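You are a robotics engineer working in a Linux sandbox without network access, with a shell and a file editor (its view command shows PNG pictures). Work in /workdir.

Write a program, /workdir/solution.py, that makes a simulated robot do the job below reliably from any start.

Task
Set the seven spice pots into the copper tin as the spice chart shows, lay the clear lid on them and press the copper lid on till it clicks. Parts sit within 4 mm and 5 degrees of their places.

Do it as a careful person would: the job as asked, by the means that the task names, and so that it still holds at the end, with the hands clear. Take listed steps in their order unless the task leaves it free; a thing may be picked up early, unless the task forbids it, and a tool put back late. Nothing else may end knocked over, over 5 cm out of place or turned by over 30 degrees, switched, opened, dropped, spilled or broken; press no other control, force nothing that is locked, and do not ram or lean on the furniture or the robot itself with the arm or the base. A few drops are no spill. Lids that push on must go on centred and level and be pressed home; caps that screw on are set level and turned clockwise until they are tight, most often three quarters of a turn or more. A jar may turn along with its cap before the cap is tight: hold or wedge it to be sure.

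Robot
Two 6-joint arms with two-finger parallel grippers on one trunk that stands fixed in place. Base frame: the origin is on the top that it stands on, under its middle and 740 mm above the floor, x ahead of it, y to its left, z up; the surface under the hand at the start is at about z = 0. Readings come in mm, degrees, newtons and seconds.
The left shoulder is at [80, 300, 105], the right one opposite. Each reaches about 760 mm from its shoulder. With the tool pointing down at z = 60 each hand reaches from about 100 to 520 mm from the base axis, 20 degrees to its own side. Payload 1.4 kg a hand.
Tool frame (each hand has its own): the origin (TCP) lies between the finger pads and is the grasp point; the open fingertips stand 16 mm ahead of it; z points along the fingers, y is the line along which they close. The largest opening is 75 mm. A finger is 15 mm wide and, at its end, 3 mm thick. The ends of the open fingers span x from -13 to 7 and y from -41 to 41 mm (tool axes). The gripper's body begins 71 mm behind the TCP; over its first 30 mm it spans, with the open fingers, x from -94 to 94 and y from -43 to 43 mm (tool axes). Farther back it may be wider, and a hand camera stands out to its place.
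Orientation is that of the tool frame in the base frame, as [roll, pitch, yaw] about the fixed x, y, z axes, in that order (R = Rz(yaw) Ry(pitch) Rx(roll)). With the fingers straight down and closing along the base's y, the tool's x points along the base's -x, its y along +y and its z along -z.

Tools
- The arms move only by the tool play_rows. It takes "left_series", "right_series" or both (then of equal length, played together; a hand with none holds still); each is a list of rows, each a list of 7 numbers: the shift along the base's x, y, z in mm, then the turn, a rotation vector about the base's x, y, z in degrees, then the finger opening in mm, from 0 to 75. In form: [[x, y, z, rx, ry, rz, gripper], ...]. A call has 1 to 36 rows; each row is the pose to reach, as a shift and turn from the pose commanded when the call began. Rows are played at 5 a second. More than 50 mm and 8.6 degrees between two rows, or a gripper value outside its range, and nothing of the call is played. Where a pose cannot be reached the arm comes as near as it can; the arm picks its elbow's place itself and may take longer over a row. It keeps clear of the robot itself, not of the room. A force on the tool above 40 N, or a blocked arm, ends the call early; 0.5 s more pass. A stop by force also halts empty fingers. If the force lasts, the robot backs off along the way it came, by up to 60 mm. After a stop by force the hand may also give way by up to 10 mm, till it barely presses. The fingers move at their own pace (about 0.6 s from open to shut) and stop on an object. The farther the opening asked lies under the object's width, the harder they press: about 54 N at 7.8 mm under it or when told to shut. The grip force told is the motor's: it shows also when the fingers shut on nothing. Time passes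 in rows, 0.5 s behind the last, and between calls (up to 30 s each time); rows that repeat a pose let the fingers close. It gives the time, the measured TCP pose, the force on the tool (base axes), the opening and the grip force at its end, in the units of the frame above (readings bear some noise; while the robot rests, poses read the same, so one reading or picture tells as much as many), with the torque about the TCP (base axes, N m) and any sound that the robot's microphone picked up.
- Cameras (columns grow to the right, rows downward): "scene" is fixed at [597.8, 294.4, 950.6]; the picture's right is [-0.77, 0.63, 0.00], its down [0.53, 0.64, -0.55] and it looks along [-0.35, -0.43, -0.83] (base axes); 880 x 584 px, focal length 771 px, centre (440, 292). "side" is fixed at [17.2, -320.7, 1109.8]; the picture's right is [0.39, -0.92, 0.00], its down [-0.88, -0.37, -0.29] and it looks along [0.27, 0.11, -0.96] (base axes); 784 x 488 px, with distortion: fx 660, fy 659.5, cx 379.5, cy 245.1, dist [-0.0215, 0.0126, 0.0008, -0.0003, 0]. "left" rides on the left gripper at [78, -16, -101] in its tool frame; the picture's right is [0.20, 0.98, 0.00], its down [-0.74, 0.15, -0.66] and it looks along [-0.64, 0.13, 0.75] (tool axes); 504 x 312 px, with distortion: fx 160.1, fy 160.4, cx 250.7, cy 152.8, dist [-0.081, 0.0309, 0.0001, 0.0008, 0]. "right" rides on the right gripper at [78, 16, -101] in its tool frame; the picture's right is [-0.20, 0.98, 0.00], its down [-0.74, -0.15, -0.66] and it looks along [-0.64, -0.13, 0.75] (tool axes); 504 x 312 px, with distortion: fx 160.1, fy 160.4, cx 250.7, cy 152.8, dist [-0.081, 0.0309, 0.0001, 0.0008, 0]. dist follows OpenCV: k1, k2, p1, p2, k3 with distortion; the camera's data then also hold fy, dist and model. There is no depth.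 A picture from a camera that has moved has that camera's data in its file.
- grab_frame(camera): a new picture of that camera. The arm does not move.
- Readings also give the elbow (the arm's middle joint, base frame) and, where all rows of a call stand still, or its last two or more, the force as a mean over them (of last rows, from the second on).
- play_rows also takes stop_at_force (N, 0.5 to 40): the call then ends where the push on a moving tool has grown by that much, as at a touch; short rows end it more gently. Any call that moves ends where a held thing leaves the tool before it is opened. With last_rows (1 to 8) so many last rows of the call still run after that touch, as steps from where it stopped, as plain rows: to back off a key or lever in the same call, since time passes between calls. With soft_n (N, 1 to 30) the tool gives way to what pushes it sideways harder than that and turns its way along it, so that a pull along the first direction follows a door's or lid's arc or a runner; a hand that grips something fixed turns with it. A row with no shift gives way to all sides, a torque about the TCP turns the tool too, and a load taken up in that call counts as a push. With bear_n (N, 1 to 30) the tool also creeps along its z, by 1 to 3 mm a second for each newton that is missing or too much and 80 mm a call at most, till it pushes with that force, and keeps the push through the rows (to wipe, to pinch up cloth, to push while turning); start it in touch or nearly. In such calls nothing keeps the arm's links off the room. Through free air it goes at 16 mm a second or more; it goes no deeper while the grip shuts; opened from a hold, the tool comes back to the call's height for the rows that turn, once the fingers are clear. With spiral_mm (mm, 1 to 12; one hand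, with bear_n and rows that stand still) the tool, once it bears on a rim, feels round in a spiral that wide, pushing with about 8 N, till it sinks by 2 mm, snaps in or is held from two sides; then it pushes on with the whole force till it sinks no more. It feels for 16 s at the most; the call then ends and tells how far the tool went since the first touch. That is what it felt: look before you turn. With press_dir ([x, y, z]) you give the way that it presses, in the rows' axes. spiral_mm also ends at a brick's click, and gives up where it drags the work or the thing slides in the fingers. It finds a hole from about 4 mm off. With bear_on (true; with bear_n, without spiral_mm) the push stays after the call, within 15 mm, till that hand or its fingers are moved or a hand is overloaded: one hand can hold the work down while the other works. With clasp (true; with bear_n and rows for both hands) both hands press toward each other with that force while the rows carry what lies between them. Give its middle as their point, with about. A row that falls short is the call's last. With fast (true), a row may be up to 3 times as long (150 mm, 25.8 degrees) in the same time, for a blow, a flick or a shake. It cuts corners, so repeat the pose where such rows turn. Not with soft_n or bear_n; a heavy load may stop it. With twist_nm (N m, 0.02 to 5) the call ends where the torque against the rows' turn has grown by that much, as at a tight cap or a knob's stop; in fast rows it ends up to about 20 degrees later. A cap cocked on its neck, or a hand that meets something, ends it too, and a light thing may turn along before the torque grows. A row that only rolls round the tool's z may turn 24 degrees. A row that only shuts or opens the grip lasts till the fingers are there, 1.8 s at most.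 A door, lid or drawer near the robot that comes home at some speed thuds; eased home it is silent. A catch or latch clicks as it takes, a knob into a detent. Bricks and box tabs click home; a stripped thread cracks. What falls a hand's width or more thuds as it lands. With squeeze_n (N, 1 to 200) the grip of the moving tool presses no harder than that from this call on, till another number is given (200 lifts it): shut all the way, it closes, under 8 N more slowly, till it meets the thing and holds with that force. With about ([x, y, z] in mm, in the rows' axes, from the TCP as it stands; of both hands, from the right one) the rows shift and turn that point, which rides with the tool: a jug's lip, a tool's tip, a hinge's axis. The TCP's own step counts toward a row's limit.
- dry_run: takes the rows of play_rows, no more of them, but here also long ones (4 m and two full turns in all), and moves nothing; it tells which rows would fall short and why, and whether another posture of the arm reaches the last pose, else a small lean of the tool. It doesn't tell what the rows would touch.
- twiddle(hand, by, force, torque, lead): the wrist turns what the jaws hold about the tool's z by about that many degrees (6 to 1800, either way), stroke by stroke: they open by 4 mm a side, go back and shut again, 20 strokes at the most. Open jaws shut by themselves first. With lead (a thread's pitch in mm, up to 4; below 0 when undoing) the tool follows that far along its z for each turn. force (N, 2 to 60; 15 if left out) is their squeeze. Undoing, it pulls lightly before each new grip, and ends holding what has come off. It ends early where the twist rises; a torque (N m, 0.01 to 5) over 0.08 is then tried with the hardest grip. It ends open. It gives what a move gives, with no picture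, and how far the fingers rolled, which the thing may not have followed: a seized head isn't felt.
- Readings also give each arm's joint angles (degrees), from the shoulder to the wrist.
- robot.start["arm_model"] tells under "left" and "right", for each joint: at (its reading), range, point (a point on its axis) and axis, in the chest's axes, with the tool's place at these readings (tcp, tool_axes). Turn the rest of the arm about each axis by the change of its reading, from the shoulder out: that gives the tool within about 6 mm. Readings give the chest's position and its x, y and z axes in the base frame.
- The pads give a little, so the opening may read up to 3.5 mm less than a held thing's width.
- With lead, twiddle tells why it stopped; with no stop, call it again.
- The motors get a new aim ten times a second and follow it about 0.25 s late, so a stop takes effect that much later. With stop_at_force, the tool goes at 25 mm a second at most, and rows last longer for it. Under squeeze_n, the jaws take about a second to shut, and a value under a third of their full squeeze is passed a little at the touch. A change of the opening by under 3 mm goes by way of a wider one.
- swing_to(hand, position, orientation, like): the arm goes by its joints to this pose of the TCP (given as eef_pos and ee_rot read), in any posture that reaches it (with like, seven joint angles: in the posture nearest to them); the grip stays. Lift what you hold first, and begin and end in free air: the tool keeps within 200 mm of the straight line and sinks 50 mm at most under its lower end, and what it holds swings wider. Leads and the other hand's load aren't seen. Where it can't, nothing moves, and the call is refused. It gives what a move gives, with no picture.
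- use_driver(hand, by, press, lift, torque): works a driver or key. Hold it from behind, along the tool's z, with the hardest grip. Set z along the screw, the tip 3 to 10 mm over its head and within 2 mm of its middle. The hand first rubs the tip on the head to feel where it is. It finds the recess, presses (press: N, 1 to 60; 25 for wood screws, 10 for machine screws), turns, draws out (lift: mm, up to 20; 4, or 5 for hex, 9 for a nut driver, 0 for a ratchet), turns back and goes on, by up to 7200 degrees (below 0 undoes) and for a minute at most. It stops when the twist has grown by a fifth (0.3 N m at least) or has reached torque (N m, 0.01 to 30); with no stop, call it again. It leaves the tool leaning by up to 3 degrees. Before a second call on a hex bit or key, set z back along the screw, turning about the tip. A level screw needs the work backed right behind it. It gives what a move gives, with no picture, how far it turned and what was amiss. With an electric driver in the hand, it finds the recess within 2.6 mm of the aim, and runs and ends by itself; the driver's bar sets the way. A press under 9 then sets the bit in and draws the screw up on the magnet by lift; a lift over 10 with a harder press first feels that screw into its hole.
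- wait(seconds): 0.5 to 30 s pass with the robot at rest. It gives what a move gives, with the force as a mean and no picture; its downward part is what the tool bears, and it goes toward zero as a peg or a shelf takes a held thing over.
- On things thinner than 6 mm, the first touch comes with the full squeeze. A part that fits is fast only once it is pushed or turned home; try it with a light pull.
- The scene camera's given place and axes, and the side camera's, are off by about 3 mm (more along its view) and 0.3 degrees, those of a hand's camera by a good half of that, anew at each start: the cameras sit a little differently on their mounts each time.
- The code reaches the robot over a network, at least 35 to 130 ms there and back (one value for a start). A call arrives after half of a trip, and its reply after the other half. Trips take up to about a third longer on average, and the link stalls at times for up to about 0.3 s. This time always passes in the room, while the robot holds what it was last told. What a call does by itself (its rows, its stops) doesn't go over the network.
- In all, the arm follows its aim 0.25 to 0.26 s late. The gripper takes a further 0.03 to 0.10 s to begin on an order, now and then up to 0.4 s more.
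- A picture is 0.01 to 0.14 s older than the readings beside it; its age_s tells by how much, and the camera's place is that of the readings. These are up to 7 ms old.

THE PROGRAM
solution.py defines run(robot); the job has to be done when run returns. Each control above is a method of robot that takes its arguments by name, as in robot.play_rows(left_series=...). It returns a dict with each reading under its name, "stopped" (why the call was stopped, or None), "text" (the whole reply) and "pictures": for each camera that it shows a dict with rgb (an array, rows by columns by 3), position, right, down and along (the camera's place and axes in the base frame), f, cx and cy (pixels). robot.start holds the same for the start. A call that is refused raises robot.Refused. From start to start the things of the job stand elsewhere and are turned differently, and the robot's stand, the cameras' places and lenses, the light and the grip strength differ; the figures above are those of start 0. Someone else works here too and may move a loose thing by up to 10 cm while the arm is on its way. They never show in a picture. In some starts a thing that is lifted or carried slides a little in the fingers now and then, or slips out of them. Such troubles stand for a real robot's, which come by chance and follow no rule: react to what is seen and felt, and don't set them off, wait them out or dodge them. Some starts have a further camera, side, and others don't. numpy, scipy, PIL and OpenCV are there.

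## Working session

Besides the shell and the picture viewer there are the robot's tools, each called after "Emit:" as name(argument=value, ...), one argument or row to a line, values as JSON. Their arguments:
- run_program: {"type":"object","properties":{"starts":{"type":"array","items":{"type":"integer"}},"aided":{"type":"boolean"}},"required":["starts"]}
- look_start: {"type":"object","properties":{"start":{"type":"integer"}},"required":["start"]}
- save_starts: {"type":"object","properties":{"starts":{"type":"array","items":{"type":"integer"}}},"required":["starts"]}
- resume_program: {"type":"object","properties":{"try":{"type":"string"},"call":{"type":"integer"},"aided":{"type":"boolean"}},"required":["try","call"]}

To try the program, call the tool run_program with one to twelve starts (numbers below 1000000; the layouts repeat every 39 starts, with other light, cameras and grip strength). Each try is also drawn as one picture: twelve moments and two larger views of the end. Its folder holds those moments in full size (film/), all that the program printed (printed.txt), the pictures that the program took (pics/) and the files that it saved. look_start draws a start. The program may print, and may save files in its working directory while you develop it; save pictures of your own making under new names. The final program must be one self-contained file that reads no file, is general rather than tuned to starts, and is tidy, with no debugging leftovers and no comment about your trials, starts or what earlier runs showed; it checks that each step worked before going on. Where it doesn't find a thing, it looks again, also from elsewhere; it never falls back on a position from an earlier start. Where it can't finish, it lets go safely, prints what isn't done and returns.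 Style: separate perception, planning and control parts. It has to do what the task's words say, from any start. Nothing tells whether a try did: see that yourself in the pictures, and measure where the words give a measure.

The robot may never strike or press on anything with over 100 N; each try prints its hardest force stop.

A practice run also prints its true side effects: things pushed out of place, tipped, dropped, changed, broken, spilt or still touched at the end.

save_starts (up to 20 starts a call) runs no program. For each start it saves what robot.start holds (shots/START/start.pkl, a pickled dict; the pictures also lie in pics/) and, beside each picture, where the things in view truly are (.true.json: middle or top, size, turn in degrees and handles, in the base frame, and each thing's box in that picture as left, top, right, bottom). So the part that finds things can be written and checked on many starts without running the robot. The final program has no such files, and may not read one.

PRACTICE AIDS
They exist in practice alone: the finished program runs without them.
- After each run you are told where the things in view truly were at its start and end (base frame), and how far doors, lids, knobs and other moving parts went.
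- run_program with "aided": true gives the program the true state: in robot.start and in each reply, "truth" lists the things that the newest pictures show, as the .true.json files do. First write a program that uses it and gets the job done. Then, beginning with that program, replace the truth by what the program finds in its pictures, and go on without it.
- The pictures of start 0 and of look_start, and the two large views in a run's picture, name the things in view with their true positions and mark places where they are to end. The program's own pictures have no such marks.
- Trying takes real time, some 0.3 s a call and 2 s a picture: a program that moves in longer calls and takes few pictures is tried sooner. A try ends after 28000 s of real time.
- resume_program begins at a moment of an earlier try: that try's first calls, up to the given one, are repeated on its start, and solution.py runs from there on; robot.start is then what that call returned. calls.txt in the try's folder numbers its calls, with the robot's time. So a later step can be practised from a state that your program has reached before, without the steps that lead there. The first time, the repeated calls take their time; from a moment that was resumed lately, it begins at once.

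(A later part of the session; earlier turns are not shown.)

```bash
        self.opening = min(opening, WIDE_OPEN)
        self.play(np.zeros((2, 6)))


E
cat > p4.py <<'E'
# ======================================================================================
# The steps of the job
# ======================================================================================


class Job:
    ATTEMPTS = 6
    GUARD_FORCE = 18.0
    LOOKOUTS = ((300, 130), (170, 60), (400, 60), (330, 400), (170, 450))  # (x, y to the arm's side)
    FAR_LOOKOUTS = ((300, 0), (420, 200), (180, 250), (420, 480), (290, 580), (130, 140))

    def __init__(self, robot):
        self.robot = robot
        readings = Readings(robot.start)
        kinematics = {side: Kinematics(robot.start, side) for side in SIDES}
        self.scene = Scene(robot, readings, kinematics)
        self.planner = Planner(self.scene, kinematics)
        self.arms = {side: Arm(robot, side, readings, self.scene.calibration) for side in SIDES}
        self.parked = set()
        self.to_do = [*CHART, CLEAR_LID, COPPER_LID]

    def carry_out(self):
        self.survey()
        for name in CHART:
            self.put_in_place(name, 3.5)
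            self.to_do.remove(name)
        self.check_pots()
        self.scene.covered |= set(CHART)
        self.put_in_place(CLEAR_LID, 3.7)
        self.to_do.remove(CLEAR_LID)
        self.scene.covered.add(CLEAR_LID)
        self.put_in_place(COPPER_LID, 3.0)
        self.to_do.remove(COPPER_LID)

    # ---- taking turns

    def use(self, side):
        """Clear the other arm out of the way and give this one."""
        for other in SIDES:
            if other != side:
                self.park(other)
        self.parked.discard(side)
        return self.arms[side]

    def park(self, side):
        if side not in self.parked:
            self.go_empty(self.arms[side], pose([240, 450 * SIDES[side], 150], facing(40 * SIDES[side], 8)))
            self.parked.add(side)

    @staticmethod
    def go_empty(arm, target):
        if arm.hand()[2, 3] < TRAVEL_HEIGHT - 8:
            arm.move(above(arm.hand(), TRAVEL_HEIGHT), 20)
        return arm.travel(target)

    # ---- finding things

    def look_at(self, point, side=None, height=135.0):
        views = {s: self.planner.viewpoint(s, point, height) for s in ([side] if side else SIDES)}
        side = min(views, key=lambda s: views[s][1] + (s in self.parked))
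        if not np.isfinite(views[side][1]):
            return set()
        self.go_empty(self.use(side), views[side][0])
        return self.scene.look(side)

    def survey(self):
        """Find all parts, and see them from near by, which also calibrates both arms."""
        scene = self.scene
        for camera in scene.fixed_cameras:
            scene.study(camera, self.robot.start["pictures"][camera])
        for side, sign in SIDES.items():
            self.use(side)
            for camera in scene.fixed_cameras:
                scene.look(camera)
            for x, y in self.LOOKOUTS[:4]:
                self.look_at((x, y * sign), side)
        for name in SHAPES:
            if name in scene.known - scene.confirmed:
                self.look_at(scene.frame(name)[:3, 3])
        self.find(*SHAPES)

    def find(self, *names):
        """Look around till the places of these parts are known."""
        scene = self.scene
        sides = sorted(SIDES, key=lambda side: side in self.parked)
        stations = [(side, (x, y * SIDES[side]), height)
                    for points, height in ((self.LOOKOUTS, 135), (self.FAR_LOOKOUTS, 115))
                    for side in sides for x, y in points]
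        for count, (side, point, height) in enumerate(stations):
            for camera in scene.fixed_cameras if count % 4 == 0 else []:
                if not scene.known >= set(names):
                    scene.look(camera)
            if scene.known >= set(names):
                return
            self.look_at(point, side, height)
        if not scene.known >= set(names):
            raise Setback("not found: " + ", ".join(sorted(set(names) - scene.known)))

    # ---- moving one part

    def is_in_place(self, name, tolerance):
        if not self.scene.known >= {name, TIN}:
            return False
        frame, place = self.scene.frame(name), place_of(name, self.scene.frame(TIN))
        return (level_gap(frame, place) < tolerance and abs(frame[2, 3] - place[2, 3]) < 2.5
                and tilt_degrees(frame) < 4)

    def put_in_place(self, name, tolerance):
        trouble = "it does not sit right"
        for _ in range(self.ATTEMPTS):
            self.find(name, TIN)
            if self.is_in_place(name, tolerance):
                return
            try:
                plan = self.pick_up(name)
                self.set_down(name, plan.stopover)
            except Setback as setback:
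                trouble = str(setback)
                print(f"{name}: {trouble}")
                self.put_aside()
        if not self.is_in_place(name, tolerance):
            raise Setback(f"{name}: {trouble}")

    def check_pots(self):
        """Look over the filled tin, and reset any pot that a later one has pushed aside."""
        for _ in range(3):
            self.look_at(self.scene.frame(TIN)[:3, 3], height=110)
            self.find(TIN, *CHART)
            astray = [name for name in CHART if not self.is_in_place(name, 3.2)]
            if not astray:
                return
            for name in astray:
                self.put_in_place(name, 3.2)

    def approach(self, name):
        """Bring a hand over a part and see that it still stands there. Gives the plan."""
        scene = self.scene
        for _ in range(5):
            self.find(name, TIN)
            expected = scene.frame(name)
            plan = self.planner.plan(name, place_of(name, scene.frame(TIN)))
            if plan is None:
                self.look_at(expected[:3, 3])
                continue
            arm = self.use(plan.side)
            arm.opening = plan.opening
            self.go_empty(arm, above(expected @ raised(plan.grasp, 30), TRAVEL_HEIGHT))
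            if name not in scene.look(plan.side) and name not in scene.look(plan.side):
                scene.forget(name)
            elif level_gap(expected, scene.frame(name)) < 10 and tilt_degrees(
                    np.linalg.inv(expected) @ scene.frame(name)) < 5:
                return plan
        raise Setback("found no way to get a hand over it")

    def pick_up(self, name):
        scene, shape = self.scene, SHAPES[name]
        plan = self.approach(name)
        arm = self.arms[plan.side]
        arm.move(scene.frame(name) @ raised(plan.grasp, 22))
        if name not in scene.look(plan.side) and name not in scene.look(plan.side):
            raise Setback("not seen between the fingers")
        if level_gap(arm.hand(), scene.frame(name) @ raised(plan.grasp, 22)) > 10:
            raise Setback("not under the hand")
        arm.align(scene.frame(name) @ raised(plan.grasp, 22), FINGERTIP, 1.5)
        grasp = scene.frame(name) @ plan.grasp
        if not arm.move(grasp, 5, stop_at_force=self.GUARD_FORCE) or arm.align(grasp, FINGERTIP, 1.0) > 4:
            raise Setback("the fingers did not get down to it")
        arm.set_opening(0)
        if abs(arm.width() - grip_width(shape) + 1.5) > 5:
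            arm.set_opening(plan.opening)
            raise Setback("the fingers did not shut on it")
        lift = carry_lift(shape, scene.frame(name))
        scene.attach(name, plan.side)
        arm.move(raised(arm.hand(), lift), 10)
        self.watch_load(name)
        return plan

    def watch_load(self, name):
        """See that a part is still held, and how. Gives the names of the parts seen."""
        arm = self.arms[self.scene.holder[name]]
        if arm.width() < grip_width(SHAPES[name]) - 8:
            self.scene.forget(name)
            raise Setback("it slipped out of the fingers")
        return self.scene.look(arm.side)

    def set_down(self, name, spot=None):
        """Set a held part on a spot, or else in its place in the tin, and let go."""
        scene, shape = self.scene, SHAPES[name]
        arm = self.arms[scene.holder[name]]

        def target():
            return place_of(name, scene.frame(TIN)) if spot is None else spot

        def hand_at(height):
            return raised(target() @ heading @ scene.grip(name), height)

        def foot():
            return transform(np.linalg.inv(scene.grip(name)), np.array([[0, 0, -shape.height]]))[0]

        for _ in range(4):
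            expected = target()
            heading = self.planner.heading_for(name, arm.side, expected)
            if heading is None:
                raise Setback("this grip does not reach its place")
            arrived = arm.travel(hand_at(carry_lift(shape, expected)), 28)
            seen = self.watch_load(name)
            if spot is None and TIN not in seen:
                self.find_tin_again(name)
            elif arrived and level_gap(expected, target()) < 8:
                break
        else:
            raise Setback("did not get over its place")

        stages = {CLEAR_LID: (13, 3), COPPER_LID: (30,)}.get(name, (49, 39, 20, 4)) if spot is None else (5,)
        height = carry_lift(shape, expected)
        for lower in stages:
            if not arm.move(hand_at(lower), 5, stop_at_force=self.GUARD_FORCE):
                self.watch_load(name)
                raise Setback("met something on the way down")
            self.watch_load(name)
            if level_gap(arm.hand(), hand_at(lower)) > 8 or (spot is None and TIN not in scene.known):
                raise Setback("its place is no longer under it")
            arm.align(hand_at(lower), foot(), 0.9)
        if name == COPPER_LID and spot is None:
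            self.press_lid(arm, hand_at)
        else:
            arm.move(hand_at(-1.5), 3, stop_at_force=self.GUARD_FORCE)
        self.let_go(name)

    def press_lid(self, arm, hand_at):
        arm.move(hand_at(10), 3, stop_at_force=12)
        self.scene.look(arm.side)
        arm.move(hand_at(0), 3, stop_at_force=12)
        self.scene.look(arm.side)
        arm.play(np.zeros((10, 6)), bear_n=25)
        self.scene.look(arm.side)

    def find_tin_again(self, name):
        """The tin did not show under a held part: look for it without letting go."""
        if TIN not in self.watch_load(name):
            self.scene.forget(TIN)
            for camera in (self.scene.holder[name], *self.scene.fixed_cameras):
                if TIN in self.scene.look(camera):
                    return
            raise Setback("the tin is not where it was")

    def let_go(self, name):
        arm = self.arms[self.scene.holder[name]]
        self.scene.detach(name)
        arm.set_opening(grip_width(SHAPES[name]) + RELEASE_GAP)
        arm.move(raised(arm.hand(), 22), 5)
        arm.opening = WIDE_OPEN
        arm.move(above(raised(arm.hand(), 10), TRAVEL_HEIGHT))
        if name not in self.scene.look(arm.side) and name not in self.scene.look(arm.side):
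            self.scene.forget(name)

    def put_aside(self):
        """Set whatever is held down on a free spot."""
        for name, side in list(self.scene.holder.items()):
            arm, here = self.arms[side], self.scene.frame(name)
            arm.move(raised(arm.hand(), carry_lift(SHAPES[name], here)), 8)
            for spot in self.planner.free_spots(name, here, here):
                if self.planner.heading_for(name, side, spot) is not None:
                    self.set_down(name, spot)
                    break

    def withdraw(self):
        self.put_aside()
        for side in SIDES:
            self.park(side)


def run(robot):
    job = Job(robot)
    try:
        job.carry_out()
    except (Setback, robot.Refused) as trouble:
        print(f"Stopped, {trouble}. Not done: {', '.join(job.to_do)}.")
    job.withdraw()
E
cat > tail.py <<'E'


# ---------------- DEV ONLY
import pickle as _pk, time as _tm, traceback as _tb
np.set_printoptions(precision=1,suppress=True,linewidth=220)
_TN={TIN:'copper spice tin',CLEAR_LID:'clear inner lid',COPPER_LID:'copper window lid',**{n:n+' pot' for n in CHART}}
_F=None
def _log(*a): print(*a,file=_F,flush=True)
class _Rec:
    def __init__(s,r): s.r=r; s.start=r.start; s.Refused=r.Refused; s.log=[]; s.truth={}
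    def __getattr__(s,k):
        def f(**kw):
            o=getattr(s.r,k)(**kw); s.log.append((k,kw,o))
            s.truth.update({t['name']:t for t in o.get('truth',[])})
            if k=='play_rows':
                h='left' if 'left_series' in kw else 'right'; r=kw[h+'_series']
                ex={a:b for a,b in o.items() if not a.startswith(('left','right','chest')) and a not in('text','clock','truth','pictures') and b}
                _log(f'  {len(s.log)} t{o["clock"]} {h[0]} n{len(r)}',np.array(r[-1]),{a:b for a,b in kw.items() if 'series' not in a} or '',o[h+'_eef_pos'],'F',o[h+'_ft_force'],'w',o[h+'_gripper_width'],ex or '')
            return o
        return f
def _wrap(cls,n,fn):
    o=getattr(cls,n); setattr(cls,n,lambda s,*a,**k:fn(o,s,*a,**k))
def _study(o,s,cam,p):
    k0=set(s.known); r=o(s,cam,p); x=''
    for n in s.holder: x+=f' held {s.belief[n]*[1,1,1,57,57]} off {s.frame(n)[:3,3]-place_of(n,s.frame(TIN))[:3,3]} tilt {tilt_degrees(s.frame(n)):.1f}'
    T=s.robot.truth
    for n in s.holder:
        if _TN[n] in T and _TN[TIN] in T:
            f=s.frame(n); sh=SHAPES[n]; c=f[:3,3]+f[:3,2]*(sh.knob-sh.height)/2-s.frame(TIN)[:3,3]+[0,0,23]
            x+=f' ERR {c-(np.array(T[_TN[n]]["centre"])-T[_TN[TIN]]["centre"])} ttilt {T[_TN[n]]["tilt"]}'
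    _log(f'  {len(s.robot.log)} look {cam}',','.join(sorted(n[:3] for n in r)),*([f'LOST {k0-s.known}'] if k0-s.known else []),*[f'NEW {n} {s.belief[n]*[1,1,1,57,57]}' for n in s.known-k0],x); return r
def _plan(o,s,n,t):
    p=o(s,n,t)
    if p is None: _log('PLAN none',n); return p
    g=s.scene.frame(n)@p.grasp
    _log('PLAN',n,s.scene.belief[n]*[1,1,1,57,57],p.side,f'cost {p.cost:.1f} lean {np.degrees(np.arcsin(p.grasp[2,0])):.0f} open {p.opening:.0f} q',np.degrees(s.arms[p.side].inverse(g)[0]).round(),'' if p.stopover is None else f'via {p.stopover[:3,3]}'); return p
def _offs(s): return ' '.join(f'{n[:3]}{s.frame(n)[:3,3]-place_of(n,s.frame(TIN))[:3,3]}' for n in s.in_tin())
def _letgo(o,j,n,*a,**k):
    r=o(j,n,*a,**k); _log('LETGO',n,_offs(j.scene),'tin',j.scene.belief[TIN][:3]); return r
def _init(o,j,r):
    o(j,r); global _J; _J=j
_wrap(Scene,'study',_study);_wrap(Planner,'plan',_plan);_wrap(Job,'let_go',_letgo);_wrap(Job,'__init__',_init)
_sb=Setback.__init__
Setback.__init__=lambda s,*a:(_log('SETBACK',*a),_sb(s,*a))[1]
_run=run
def run(robot):
    global _F
    _arm_watchdog(_LIMIT); _F=open('log.txt','w'); r=_Rec(robot); t=_tm.time()
    try: _run(r)
    except BaseException: print(_tb.format_exc()[-900:])
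    _sg.alarm(0)
    _log('mount',*[_J.scene.belief[s,'mount'][:3] for s in SIDES])
    print(f'real {_tm.time()-t:.0f} cpu {_tm.process_time():.0f}')
    if not hasattr(robot,'replay'):
        for k,kw,o in r.log:
            for p in o.get('pictures',{}).values(): p['rgb']=None
        _pk.dump((dict(robot.start),r.log),open('log.pkl','wb'))
E
sed -i "s/if not hasattr(robot,'replay'):/if type(robot).__name__!='Replay':/" tail.py
cat > build.sh <<'E'
#!/bin/bash
cd /workdir/dev
if [ "$1" = final ]; then cat p0.py p1.py p2.py p3.py p4.py > ../solution.py
else (cat p0.py p1.py p2.py p3.py p4.py watchdog.py; echo "_LIMIT=${1:-500}"; cat tail.py $2) > ../solution.py; fi
python3 -m py_compile ../solution.py
E
chmod +x build.sh; ./build.sh 420
cat > t3.py <<'E'
from t1 import *
exec(open('p2.py').read())
def truth_scene(s):
    d,T=load(s); sc,rd=mk(d)
    for n in SHAPES:
        t=T[TN[n]]; sh=SHAPES[n]; a=np.radians(t['tilt']); ax=np.array([-np.sin(a),0,np.cos(a)])
        sc.belief.reset(n,np.r_[t['centre']-ax*(sh.knob-sh.height)/2,ax[:2]/ax[2]],np.ones(5)); sc.known.add(n)
    return sc,Planner(sc,sc.calibration.arms)
if __name__=='__main__':
  for s in range(int(sys.argv[1]),39,2):
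    sc,pl=truth_scene(s); o=f'{s}:'; t=time.time()
    for n in [*CHART,CLEAR_LID,COPPER_LID]:
        tg=place_of(n,sc.frame(TIN))
        for k in range(3):
            p=pl.plan(n,tg)
            if p is None: o+=f' {n[:3]} NONE'; break
            o+=f' {n[:3]} {p.side[0]}{np.degrees(np.arcsin(p.grasp[2,0])):.0f}/{p.cost:.1f}'
            if p.stopover is None: break
            o+='>>'; sc.belief.reset(n,rim_state(p.stopover),np.ones(5))
        sc.belief.reset(n,rim_state(tg),np.ones(5))
    print(o,round(time.time()-t))
E
export OMP_NUM_THREADS=1 OPENBLAS_NUM_THREADS=1; (timeout 250 python3 t3.py 1 > o1.txt 2>&1 &) ; timeout 250 python3 t3.py 0; sleep 5; cat o1.txt; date
```

```text
0: sal r10/0.0 fen r10/0.0 chi r28/0.6 tur r28/0.6 cum r0/0.3 dry r0/0.2 mus r28/6.0 cle r28/0.4 cop r10/0.3 8
2: sal r10/0.0 fen r10/0.0 chi l28/0.6 tur l0/0.2 cum r28/0.6 dry l0/0.2 mus r10/4.6>> mus l10/2.1 cle l10/0.0 cop r10/0.3 9
4: sal l0/0.1 fen l10/0.0 chi r28/0.6 tur l0/0.3 cum r28/0.6 dry l0/0.2 mus l-36/6.3>> mus r28/1.4 cle l10/0.0 cop r10/0.3 11
6: sal r10/0.0 fen r10/0.0 chi r28/0.6 tur r28/0.6 cum r0/0.2 dry r0/0.2 mus r20/5.5 cle r20/0.2 cop r10/0.3 10
8: sal r20/0.2 fen l10/0.0 chi r28/0.6 tur l0/0.2 cum l0/0.2 dry l0/0.2 mus r28/1.4 cle l10/0.0 cop r20/0.5 3
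10: sal r10/0.0 fen r10/0.0 chi r28/0.6 tur l0/0.3 cum r28/0.6 dry l0/0.3 mus r28/1.4 cle l10/0.0 cop r10/0.3 3
12: sal l20/0.2 fen l10/0.0 chi r28/0.6 tur l0/0.3 cum r28/0.6 dry l0/0.2 mus r28/1.4 cle l10/0.0 cop r10/0.3 3
14: sal r10/0.0 fen r0/0.3 chi r28/0.6 tur l10/0.3 cum r28/0.6 dry l0/0.2 mus r28/1.4 cle l10/0.0 cop r10/0.3 3
16: sal l10/0.0 fen l10/0.0 chi r28/0.6 tur l0/0.3 cum l0/0.2 dry l0/0.3 mus r28/1.4 cle l10/0.0 cop r20/0.5 3
18: sal r10/0.0 fen l10/0.0 chi r28/0.6 tur l0/0.3 cum r28/0.6 dry l0/0.3 mus r28/1.4 cle l10/0.0 cop r10/0.3 4
20: sal r10/0.0 fen r20/0.2 chi r28/0.6 tur r28/0.6 cum r0/0.4 dry r0/0.2 mus r28/1.7 cle l10/0.0 cop r10/0.3 3
22: sal r10/0.0 fen r20/0.2 chi r28/0.6 tur r28/0.6 cum r0/0.2 dry l10/0.7 mus r28/1.4 cle l20/0.2 cop r10/0.3 3
24: sal r10/0.0 fen l10/0.0 chi r28/0.6 tur l0/0.3 cum r28/0.6 dry l20/0.7 mus l28/1.4 cle l10/0.0 cop r10/0.3 3
26: sal r10/0.0 fen r10/0.0 chi r28/0.6 tur r28/0.6 cum l10/0.3 dry r0/0.3 mus r28/1.4 cle l10/0.0 cop r10/0.3 4
28: sal r20/0.2 fen r0/0.0 chi r28/0.6 tur r28/0.6 cum r0/0.2 dry r0/0.2 mus r28/1.4 cle l20/0.2 cop r10/0.3 3
30: sal r10/0.0 fen r0/0.0 chi r28/0.6 tur l0/0.3 cum r0/0.8 dry l10/0.6 mus r28/1.4 cle l10/0.0 cop r10/0.3 3
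32: sal r10/0.0 fen l10/0.0 chi r28/0.6 tur r28/2.6 cum r28/0.6 dry r0/0.3 mus r28/1.4 cle l10/0.0 cop r10/0.3 3
34: sal r10/0.0 fen r0/0.4 chi r28/0.6 tur l0/0.3 cum l0/0.3 dry l0/0.2 mus l28/1.8 cle l10/0.0 cop r10/0.3 3
36: sal r10/0.0 fen r0/0.0 chi r28/0.6 tur l0/0.3 cum r28/0.6 dry l0/0.6 mus l28/1.4 cle l10/0.0 cop r10/0.3 3
38: sal r20/0.2 fen l0/0.4 chi l28/0.6 tur l0/0.2 cum l0/0.3 dry l0/0.2 mus r28/1.4 cle l10/0.0 cop r20/0.5 3
1: sal r10/0.0 fen l10/0.0 chi r0/0.3 tur r28/0.6 cum r20/1.4 dry r28/0.6 mus r28/2.2 cle l10/0.0 cop r10/0.3 3
3: sal r-12/3.5 fen r10/0.0 chi r28/0.6 tur r28/0.6 cum r0/0.2 dry r0/0.5 mus r-36/10.1>> mus r28/1.4 cle l20/0.2 cop r10/0.3 9
5: sal r10/0.0 fen r10/0.0 chi r28/0.6 tur r28/0.6 cum r0/0.2 dry r0/0.2 mus r28/2.8 cle l20/0.2 cop r10/0.3 3
7: sal r10/0.0 fen r0/0.3 chi r28/0.6 tur l0/0.3 cum r28/0.6 dry l20/0.7 mus r28/1.4 cle l10/0.0 cop r10/0.3 3
9: sal r10/0.0 fen r10/0.0 chi r28/0.6 tur r28/0.6 cum r0/0.2 dry r10/0.6 mus r28/1.4 cle l20/0.2 cop r10/0.3 3
11: sal r10/0.0 fen r0/0.5 chi r28/0.6 tur r28/0.6 cum r0/0.2 dry r10/0.4 mus r-12/7.0>> mus r28/1.4 cle l20/0.2 cop r10/0.3 11
13: sal r10/0.0 fen l10/0.0 chi r28/0.6 tur l0/0.3 cum r28/0.6 dry l0/0.3 mus r28/1.4 cle l10/0.0 cop r10/0.3 3
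15: sal r10/0.0 fen r28/1.8 chi r28/0.6 tur l10/0.3 cum r28/0.6 dry l0/0.2 mus r28/1.4 cle l10/0.0 cop r10/0.3 3
17: sal l20/0.2 fen r20/0.2 chi r28/0.6 tur r28/0.6 cum r0/0.2 dry r0/0.3 mus r28/1.4 cle l20/0.2 cop r10/0.3 3
19: sal r10/0.0 fen r10/0.0 chi r28/0.6 tur r28/0.6 cum r0/0.2 dry r0/0.3 mus r20/3.9 cle l28/0.7 cop r10/0.3 4
21: sal r10/0.0 fen r0/0.2 chi r28/0.6 tur r28/0.6 cum r0/0.2 dry r0/0.2 mus r20/3.9 cle r28/0.5 cop r10/0.3 3
23: sal r10/0.0 fen r10/0.0 chi r28/0.6 tur r28/0.6 cum l-36/5.5>> cum r0/0.2 dry r0/0.2 mus r20/4.7 cle r20/0.2 cop r10/0.3 11
25: sal r10/0.0 fen r20/0.2 chi r28/0.6 tur r28/0.6 cum r0/0.3 dry l10/0.3 mus r28/1.4 cle l20/0.2 cop r10/0.3 3
27: sal r10/0.0 fen r20/0.2 chi r28/0.6 tur l28/4.8 cum r28/0.7 dry r10/0.3 mus r28/1.4 cle l20/0.2 cop r10/0.3 3
29: sal l10/0.0 fen l10/0.0 chi r28/0.6 tur l0/0.2 cum l0/0.3 dry l0/0.2 mus r28/1.4 cle l10/0.0 cop r20/0.5 4
31: sal r10/0.0 fen l28/0.4 chi r28/0.6 tur r28/0.6 cum r0/0.2 dry r0/0.2 mus r28/1.7 cle l20/0.2 cop r10/0.3 3
33: sal r10/0.0 fen r10/0.0 chi r28/0.6 tur l0/0.3 cum r28/0.6 dry l0/0.2 mus l28/2.8 cle l10/0.0 cop r10/0.3 3
35: sal r0/0.4 fen r10/0.0 chi l28/0.6 tur l0/0.3 cum l0/0.5 dry l0/0.5 mus r28/1.4 cle l10/0.0 cop r10/0.3 3
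37: sal r10/0.0 fen r10/0.0 chi r28/0.6 tur r28/0.6 cum r0/0.2 dry r0/0.2 mus r0/7.3 cle r28/0.4 cop r10/0.3 10
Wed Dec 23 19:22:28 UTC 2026
```

```bash
cd /workdir/dev; ls -la; cat build.sh; cat watchdog.py; cat tail.py; wc -l p*.py
```

```text
total 5496
drwxr-xr-x 2 agent agent    4096 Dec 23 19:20 .
drwxr-xr-x 8 agent agent    4096 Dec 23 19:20 ..
-rwxr-xr-x 1 agent agent     257 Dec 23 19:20 build.sh
-rw-r--r-- 1 agent agent 1798343 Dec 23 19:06 cal.pkl
-rw-r--r-- 1 agent agent    4404 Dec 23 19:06 cal.py
-rw-r--r-- 1 agent agent    1881 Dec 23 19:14 cal2.py
-rw-r--r-- 1 agent agent    1650 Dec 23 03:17 chart.py
-rw-r--r-- 1 agent agent    1879 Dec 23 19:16 col.py
-rw-r--r-- 1 agent agent    1042 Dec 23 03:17 common.py
-rw-r--r-- 1 agent agent     691 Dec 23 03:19 e1.py
-rw-r--r-- 1 agent agent     473 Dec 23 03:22 e2.py
-rw-r--r-- 1 agent agent    1138 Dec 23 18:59 e3.py
-rw-r--r-- 1 agent agent    1781 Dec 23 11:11 harness.py
-rw-r--r-- 1 agent agent    1888 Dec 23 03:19 kin.py
-rw-r--r-- 1 agent agent 3660273 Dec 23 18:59 log.pkl
-rw-r--r-- 1 agent agent     825 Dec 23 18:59 mock0.py
-rw-r--r-- 1 agent agent    2174 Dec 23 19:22 o1.txt
-rw-r--r-- 1 agent agent   10974 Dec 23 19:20 p0.py
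-rw-r--r-- 1 agent agent   27367 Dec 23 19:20 p1.py
-rw-r--r-- 1 agent agent   10809 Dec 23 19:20 p2.py
-rw-r--r-- 1 agent agent    2814 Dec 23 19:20 p3.py
-rw-r--r-- 1 agent agent   11756 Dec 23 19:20 p4.py
-rw-r--r-- 1 agent agent    2259 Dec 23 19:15 prof.py
-rw-r--r-- 1 agent agent     681 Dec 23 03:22 s.py
-rw-r--r-- 1 agent agent    2047 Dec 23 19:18 t1.py
-rw-r--r-- 1 agent agent    1287 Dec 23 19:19 t2.py
-rw-r--r-- 1 agent agent     968 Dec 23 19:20 t3.py
-rw-r--r-- 1 agent agent    3294 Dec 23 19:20 tail.py
-rw-r--r-- 1 agent agent     307 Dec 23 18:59 watchdog.py
#!/bin/bash
cd /workdir/dev
if [ "$1" = final ]; then cat p0.py p1.py p2.py p3.py p4.py > ../solution.py
else (cat p0.py p1.py p2.py p3.py p4.py watchdog.py; echo "_LIMIT=${1:-500}"; cat tail.py $2) > ../solution.py; fi
python3 -m py_compile ../solution.py
import signal as _sg, threading as _th, os as _os
def _arm_watchdog(sec):
    def _boom(*a): raise SystemExit('WATCHDOG')
    try:
        _sg.signal(_sg.SIGALRM,_boom); _sg.alarm(int(sec))
    except Exception as e: print('no alarm',e)
    t=_th.Timer(sec+20,lambda:_os._exit(3)); t.daemon=True; t.start()


# ---------------- DEV ONLY
import pickle as _pk, time as _tm, traceback as _tb
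np.set_printoptions(precision=1,suppress=True,linewidth=220)
_TN={TIN:'copper spice tin',CLEAR_LID:'clear inner lid',COPPER_LID:'copper window lid',**{n:n+' pot' for n in CHART}}
_F=None
def _log(*a): print(*a,file=_F,flush=True)
class _Rec:
    def __init__(s,r): s.r=r; s.start=r.start; s.Refused=r.Refused; s.log=[]; s.truth={}
    def __getattr__(s,k):
        def f(**kw):
            o=getattr(s.r,k)(**kw); s.log.append((k,kw,o))
            s.truth.update({t['name']:t for t in o.get('truth',[])})
            if k=='play_rows':
                h='left' if 'left_series' in kw else 'right'; r=kw[h+'_series']
                ex={a:b for a,b in o.items() if not a.startswith(('left','right','chest')) and a not in('text','clock','truth','pictures') and b}
                _log(f'  {len(s.log)} t{o["clock"]} {h[0]} n{len(r)}',np.array(r[-1]),{a:b for a,b in kw.items() if 'series' not in a} or '',o[h+'_eef_pos'],'F',o[h+'_ft_force'],'w',o[h+'_gripper_width'],ex or '')
            return o
        return f
def _wrap(cls,n,fn):
    o=getattr(cls,n); setattr(cls,n,lambda s,*a,**k:fn(o,s,*a,**k))
def _study(o,s,cam,p):
    k0=set(s.known); r=o(s,cam,p); x=''
    for n in s.holder: x+=f' held {s.belief[n]*[1,1,1,57,57]} off {s.frame(n)[:3,3]-place_of(n,s.frame(TIN))[:3,3]} tilt {tilt_degrees(s.frame(n)):.1f}'
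    T=s.robot.truth
    for n in s.holder:
        if _TN[n] in T and _TN[TIN] in T:
            f=s.frame(n); sh=SHAPES[n]; c=f[:3,3]+f[:3,2]*(sh.knob-sh.height)/2-s.frame(TIN)[:3,3]+[0,0,23]
            x+=f' ERR {c-(np.array(T[_TN[n]]["centre"])-T[_TN[TIN]]["centre"])} ttilt {T[_TN[n]]["tilt"]}'
    _log(f'  {len(s.robot.log)} look {cam}',','.join(sorted(n[:3] for n in r)),*([f'LOST {k0-s.known}'] if k0-s.known else []),*[f'NEW {n} {s.belief[n]*[1,1,1,57,57]}' for n in s.known-k0],x); return r
def _plan(o,s,n,t):
    p=o(s,n,t)
    if p is None: _log('PLAN none',n); return p
    g=s.scene.frame(n)@p.grasp
    _log('PLAN',n,s.scene.belief[n]*[1,1,1,57,57],p.side,f'cost {p.cost:.1f} lean {np.degrees(np.arcsin(p.grasp[2,0])):.0f} open {p.opening:.0f} q',np.degrees(s.arms[p.side].inverse(g)[0]).round(),'' if p.stopover is None else f'via {p.stopover[:3,3]}'); return p
def _offs(s): return ' '.join(f'{n[:3]}{s.frame(n)[:3,3]-place_of(n,s.frame(TIN))[:3,3]}' for n in s.in_tin())
def _letgo(o,j,n,*a,**k):
    r=o(j,n,*a,**k); _log('LETGO',n,_offs(j.scene),'tin',j.scene.belief[TIN][:3]); return r
def _init(o,j,r):
    o(j,r); global _J; _J=j
_wrap(Scene,'study',_study);_wrap(Planner,'plan',_plan);_wrap(Job,'let_go',_letgo);_wrap(Job,'__init__',_init)
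_sb=Setback.__init__
Setback.__init__=lambda s,*a:(_log('SETBACK',*a),_sb(s,*a))[1]
_run=run
def run(robot):
    global _F
    _arm_watchdog(_LIMIT); _F=open('log.txt','w'); r=_Rec(robot); t=_tm.time()
    try: _run(r)
    except BaseException: print(_tb.format_exc()[-900:])
    _sg.alarm(0)
    _log('mount',*[_J.scene.belief[s,'mount'][:3] for s in SIDES])
    print(f'real {_tm.time()-t:.0f} cpu {_tm.process_time():.0f}')
    if type(robot).__name__!='Replay':
        for k,kw,o in r.log:
            for p in o.get('pictures',{}).values(): p['rgb']=None
        _pk.dump((dict(robot.start),r.log),open('log.pkl','wb'))
  269 p0.py
  542 p1.py
  222 p2.py
   66 p3.py
  279 p4.py
   32 prof.py
 1410 total
```

```bash
cd /workdir/dev; cat p0.py
```

```text
"""Fill the masala dabba: seven pots as on the chart, the clear lid, the copper lid.

Every part is round and of known size, so its rim gives its pose in a picture. One Kalman
filter holds the poses of the parts together with the errors of the arms and the cameras,
and the hands are steered by that estimate.

Lengths are in mm and angles in radians, unless a name or a docstring says degrees. Poses are
4 x 4 matrices. A part's frame lies in the middle of its top rim, z up. The hand frame is the
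tool frame turned over: z points from the fingertips to the wrist, x away from the camera.
"""
from dataclasses import dataclass

import cv2
import numpy as np
from scipy import ndimage
from scipy.spatial.transform import Rotation

# ======================================================================================
# The job
# ======================================================================================

RIDGE, FALL, RISE = 0, 1, -1  # how the brightness runs, going outward across a contour
RED, BLUE = 0, 2


@dataclass(frozen=True)
class Shape:
    radius: float
    hole: float  # radius inside which one can see through
    height: float  # from the foot to the top rim
    knob: float  # height of the knob over the top rim
    channel: int  # colour channel in which the contours show best
    contours: tuple  # (radius, depth under the top rim, kind)
    swatch: tuple  # (inner radius, outer radius, depth) of the patch that shows the colour


POT_SHAPE = Shape(27.8, 0.0, 36.0, 0.0, BLUE, ((27.1, 0.0, RIDGE),), (2.0, 13.0, 4.0))
TIN_SHAPE = Shape(90.0, 88.5, 46.0, 0.0, BLUE, ((89.7, 0.0, FALL),), (83.0, 86.0, 0.0))
CLEAR_SHAPE = Shape(85.5, 80.0, 4.0, 13.0, BLUE, ((79.8, 0.5, RISE), (85.4, 0.5, FALL)),
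                    (82.0, 83.0, 0.0))
COPPER_SHAPE = Shape(93.5, 74.0, 26.5, 16.5, RED, ((73.8, 0.0, RISE), (93.5, 0.3, FALL)),
                     (80.0, 88.0, 0.0))
KNOB_RADIUS = 11.0

TIN, CLEAR_LID, COPPER_LID = "tin", "clear lid", "copper lid"

# The spice chart: the pots in the order of its steps, each with its bearing from the middle
# of the tin (degrees from straight ahead, to the left). Salt stands in the middle.
CHART = {"salt": None, "fennel": -90, "chilli": -30, "turmeric": 30,
         "cumin": 90, "dry mango": 150, "mustard": -150}
RING_RADIUS = 58.2

SHAPES = {TIN: TIN_SHAPE, COPPER_LID: COPPER_SHAPE, CLEAR_LID: CLEAR_SHAPE,
          **{name: POT_SHAPE for name in CHART}}

# Colours as (log red/green, log green/blue, log green): mean and spread.
COLOURS = {
    "salt": ((0.055, 0.095, 5.10), (0.04, 0.05, 0.30)),
    "fennel": ((-0.11, 0.68, 4.50), (0.06, 0.12, 0.35)),
    "chilli": ((0.98, 0.18, 3.70), (0.12, 0.07, 0.40)),
    "turmeric": ((0.36, 1.20, 4.80), (0.06, 0.14, 0.35)),
    "cumin": ((0.32, 0.36, 3.80), (0.06, 0.07, 0.38)),
    "dry mango": ((0.17, 0.325, 4.90), (0.04, 0.05, 0.30)),
    "mustard": ((0.11, 0.09, 3.60), (0.05, 0.06, 0.33)),
    TIN: ((0.07, 0.13, 4.80), (0.06, 0.07, 0.50)),
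    CLEAR_LID: ((0.07, 0.13, 5.00), (0.07, 0.08, 0.45)),
    COPPER_LID: ((0.55, 0.50, 4.45), (0.10, 0.12, 0.45)),
}

BOARD_TOP = 10.0
TIN_FLOOR = 1.5
WORK_AREA = ((60.0, 580.0), (-700.0, 640.0))
CHART_FOOT_X, CHART_LEAN = 510.0, 0.5  # the chart leans back from this line, mm per mm
SIDES = {"right": -1, "left": 1}

# ======================================================================================
# Geometry
# ======================================================================================


def pose(position=(0, 0, 0), rotation=None):
    result = np.eye(4)
    result[:3, 3] = position
    if rotation is not None:
        result[:3, :3] = rotation
    return result


def turn(vector):
    return Rotation.from_rotvec(vector).as_matrix()


def turn_between(start, end):
    """Rotation vector that takes one pose's axes to the other's."""
    return Rotation.from_matrix(end[:3, :3] @ start[:3, :3].T).as_rotvec()


def facing(heading, lean=0.0):
    """Axes that face along a heading, their -z leaning forward (both in degrees)."""
    return turn([0, 0, np.radians(heading)]) @ turn([0, -np.radians(lean), 0])


def nudged(frame, twist):
    """The pose shifted, and turned about its own origin, by a 6-vector."""
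    return pose(frame[:3, 3] + twist[:3], turn(twist[3:]) @ frame[:3, :3])


def raised(frames, height):
    result = np.array(frames)
    result[..., 2, 3] += height
    return result


def transform(frames, points):
    return points @ np.swapaxes(frames[..., :3, :3], -1, -2) + frames[..., None, :3, 3]


def unit(vectors):
    return vectors / np.linalg.norm(vectors, axis=-1, keepdims=True)


def skew(vector):
    x, y, z = vector
    return np.array([[0, -z, y], [z, 0, -x], [-y, x, 0]])


def wrap(angle):
    return (angle + np.pi) % (2 * np.pi) - np.pi


def spokes(count):
    angles = np.arange(count) * 2 * np.pi / count
    return np.stack([np.cos(angles), np.sin(angles), np.zeros(count)], 1)


def rim_frame(states):
    """Frames of round parts from their states (x, y, z, axis slope in x, axis slope in y)."""
    states = np.asarray(states, float)
    one = np.ones(states.shape[:-1])
    frames = np.zeros(one.shape + (4, 4))
    frames[..., :3, 2] = unit(np.stack([states[..., 3], states[..., 4], one], -1))
    frames[..., :3, 0] = unit(np.stack([one, 0 * one, -states[..., 3]], -1))
    frames[..., :3, 1] = np.cross(frames[..., :3, 2], frames[..., :3, 0])
    frames[..., :3, 3] = states[..., :3]
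    frames[..., 3, 3] = 1
    return frames


def rim_state(frame):
    return np.r_[frame[:3, 3], frame[:2, 2] / frame[2, 2]]


def tilt_degrees(frame):
    return np.degrees(np.arccos(np.clip(frame[2, 2], -1, 1)))


def level_gap(a, b):
    """Distance between two poses, seen from above."""
    return np.linalg.norm(a[:2, 3] - b[:2, 3])


# ======================================================================================
# The robot's build
# ======================================================================================

TOOL_TO_HAND = np.diag([-1.0, 1.0, -1.0])
JOINTS = [0, 1, 3, 4, 5, 6]  # the third of the seven reported joints is fixed
WIDE_OPEN = 75.0
FINGERTIP = np.array([-2.0, 0.0, -16.0])  # middle of the fingers' ends
FINGER_BACK = -7.0
FINGER_SECTIONS = np.array([(-16, 3, 3), (12, 27.5, 9.5), (52, 70, 27), (66, 94, 27)], float)
PALM = np.array([(x, y, z) for x in (-8, 43, 94) for y in (-50, 0, 50) for z in (62, 100)], float)
CAMERA_BOX = np.array([(x, y, z) for x in (-96, -68) for y in (-30, 0, 30) for z in (86, 118)],
                      float)


def finger_points(opening, heights, sign):
    """Corners of one finger's cross-sections. FINGER_SECTIONS holds (z, front x, thickness)."""
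    levels, fronts, thicknesses = FINGER_SECTIONS.T
    return np.array([(x, sign * (opening / 2 + y), z) for z in heights
                     for x in (FINGER_BACK, np.interp(z, levels, fronts))
                     for y in (0, np.interp(z, levels, thicknesses))])


class Kinematics:
    """One arm: a turntable, three parallel hinges, a side hinge and a roll."""

    UPRIGHT = np.radians([0, 0, 90, 90, 90, 0])

    def __init__(self, start, side):
        model = start["arm_model"][side]
        chest = np.array(start["chest position"])
        self.limits = np.radians(model["range"])[JOINTS]
        self._angles = np.radians(model["at"])[JOINTS]
        self._points = np.array(model["point"])[JOINTS] + chest
        self._axes = unit(np.array(model["axis"])[JOINTS])
        self._tcp = np.array(model["tcp"]) + chest
        tcp, axes, points = self.forward(self.UPRIGHT)
        wrist = points[5] + axes[5] * ((points[4] - points[5]) @ axes[5])
        self.base = points[0, :2]
        self._wrist = wrist - tcp
        self._signs = np.sign([axes[0, 2], axes[4, 0], axes[5, 2]])
        chain = np.array([p[0] - self.base[0] + 1j * p[2] for p in (*points[1:4], wrist)])
        self._shoulder = chain[0]
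        self._links = np.diff(chain)

    def forward(self, angles):
        """The TCP's position, the joints' axes and a point on each."""
        rotation, shift, axes, points = np.eye(3), np.zeros(3), [], []
        for axis, point, change in zip(self._axes, self._points, angles - self._angles):
            axes.append(rotation @ axis)
            points.append(rotation @ point + shift)
            rotation = rotation @ turn(axis * change)
            shift = points[-1] - rotation @ point
        return rotation @ self._tcp + shift, np.array(axes), np.array(points)

    def inverse(self, hands, bias=0.0):
        """For hand poses: joint angles, the room to their limits in degrees, elbow positions.

        The bias is what the joints read beyond their true angles.
        """
        rotations = hands[..., :3, :3]
        wrist = hands[..., :3, 3] + rotations @ self._wrist
        outward = (wrist[..., 0] - self.base[0]) + 1j * (wrist[..., 1] - self.base[1])
        azimuth = np.angle(outward)
        cos, sin = np.cos(azimuth), np.sin(azimuth)
        ahead = cos[..., None] * rotations[..., 0, :] + sin[..., None] * rotations[..., 1, :]
        across = cos[..., None] * rotations[..., 1, :] - sin[..., None] * rotations[..., 0, :]
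        pitch = np.arctan2(ahead[..., 2], rotations[..., 2, 2])
        sway = -np.arcsin(np.clip(across[..., 2], -1, 1))
        roll = np.arctan2(across[..., 0], across[..., 1])
        upper, fore, last = self._links
        reach = np.abs(outward) + 1j * wrist[..., 2] - self._shoulder - last * np.exp(-1j * pitch)
        cosine = (np.abs(reach) ** 2 - abs(upper) ** 2 - abs(fore) ** 2) / (2 * abs(upper * fore))
        bend = np.arccos(np.clip(cosine, -1, 1))
        rise = np.angle(reach) + np.angle(abs(upper) + abs(fore) * np.exp(1j * bend))
        shoulder = np.angle(upper) - rise
        elbow = bend - np.angle(upper / fore)
        angles = self.UPRIGHT + bias + np.stack(
            [self._signs[0] * azimuth, shoulder, elbow, pitch - shoulder - elbow,
             self._signs[1] * sway, self._signs[2] * roll], -1)
        room = np.minimum(angles - self.limits[:, 0], self.limits[:, 1] - angles).min(-1)
        room = np.minimum(np.degrees(room), (np.degrees(bend) - 15) / 2)
        joint = self._shoulder + abs(upper) * np.exp(1j * rise)
        elbows = np.stack([self.base[0] + cos * joint.real, self.base[1] + sin * joint.real,
                           joint.imag], -1)
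        return angles, room, elbows


class Readings:
    """The newest reply of the robot that holds readings."""

    def __init__(self, reply):
        self.reply = reply

    def hand(self, side):
        tool = Rotation.from_euler("xyz", self.reply[side + "_ee_rot"], degrees=True)
        return pose(self.reply[side + "_eef_pos"], tool.as_matrix() @ TOOL_TO_HAND)

    def angles(self, side):
        return np.radians(self.reply[side + "_joint angles"])[JOINTS]

    def opening(self, side):
        return self.reply[side + "_gripper_width"]

    def force(self, side):
        return np.array(self.reply[side + "_ft_force"])
```

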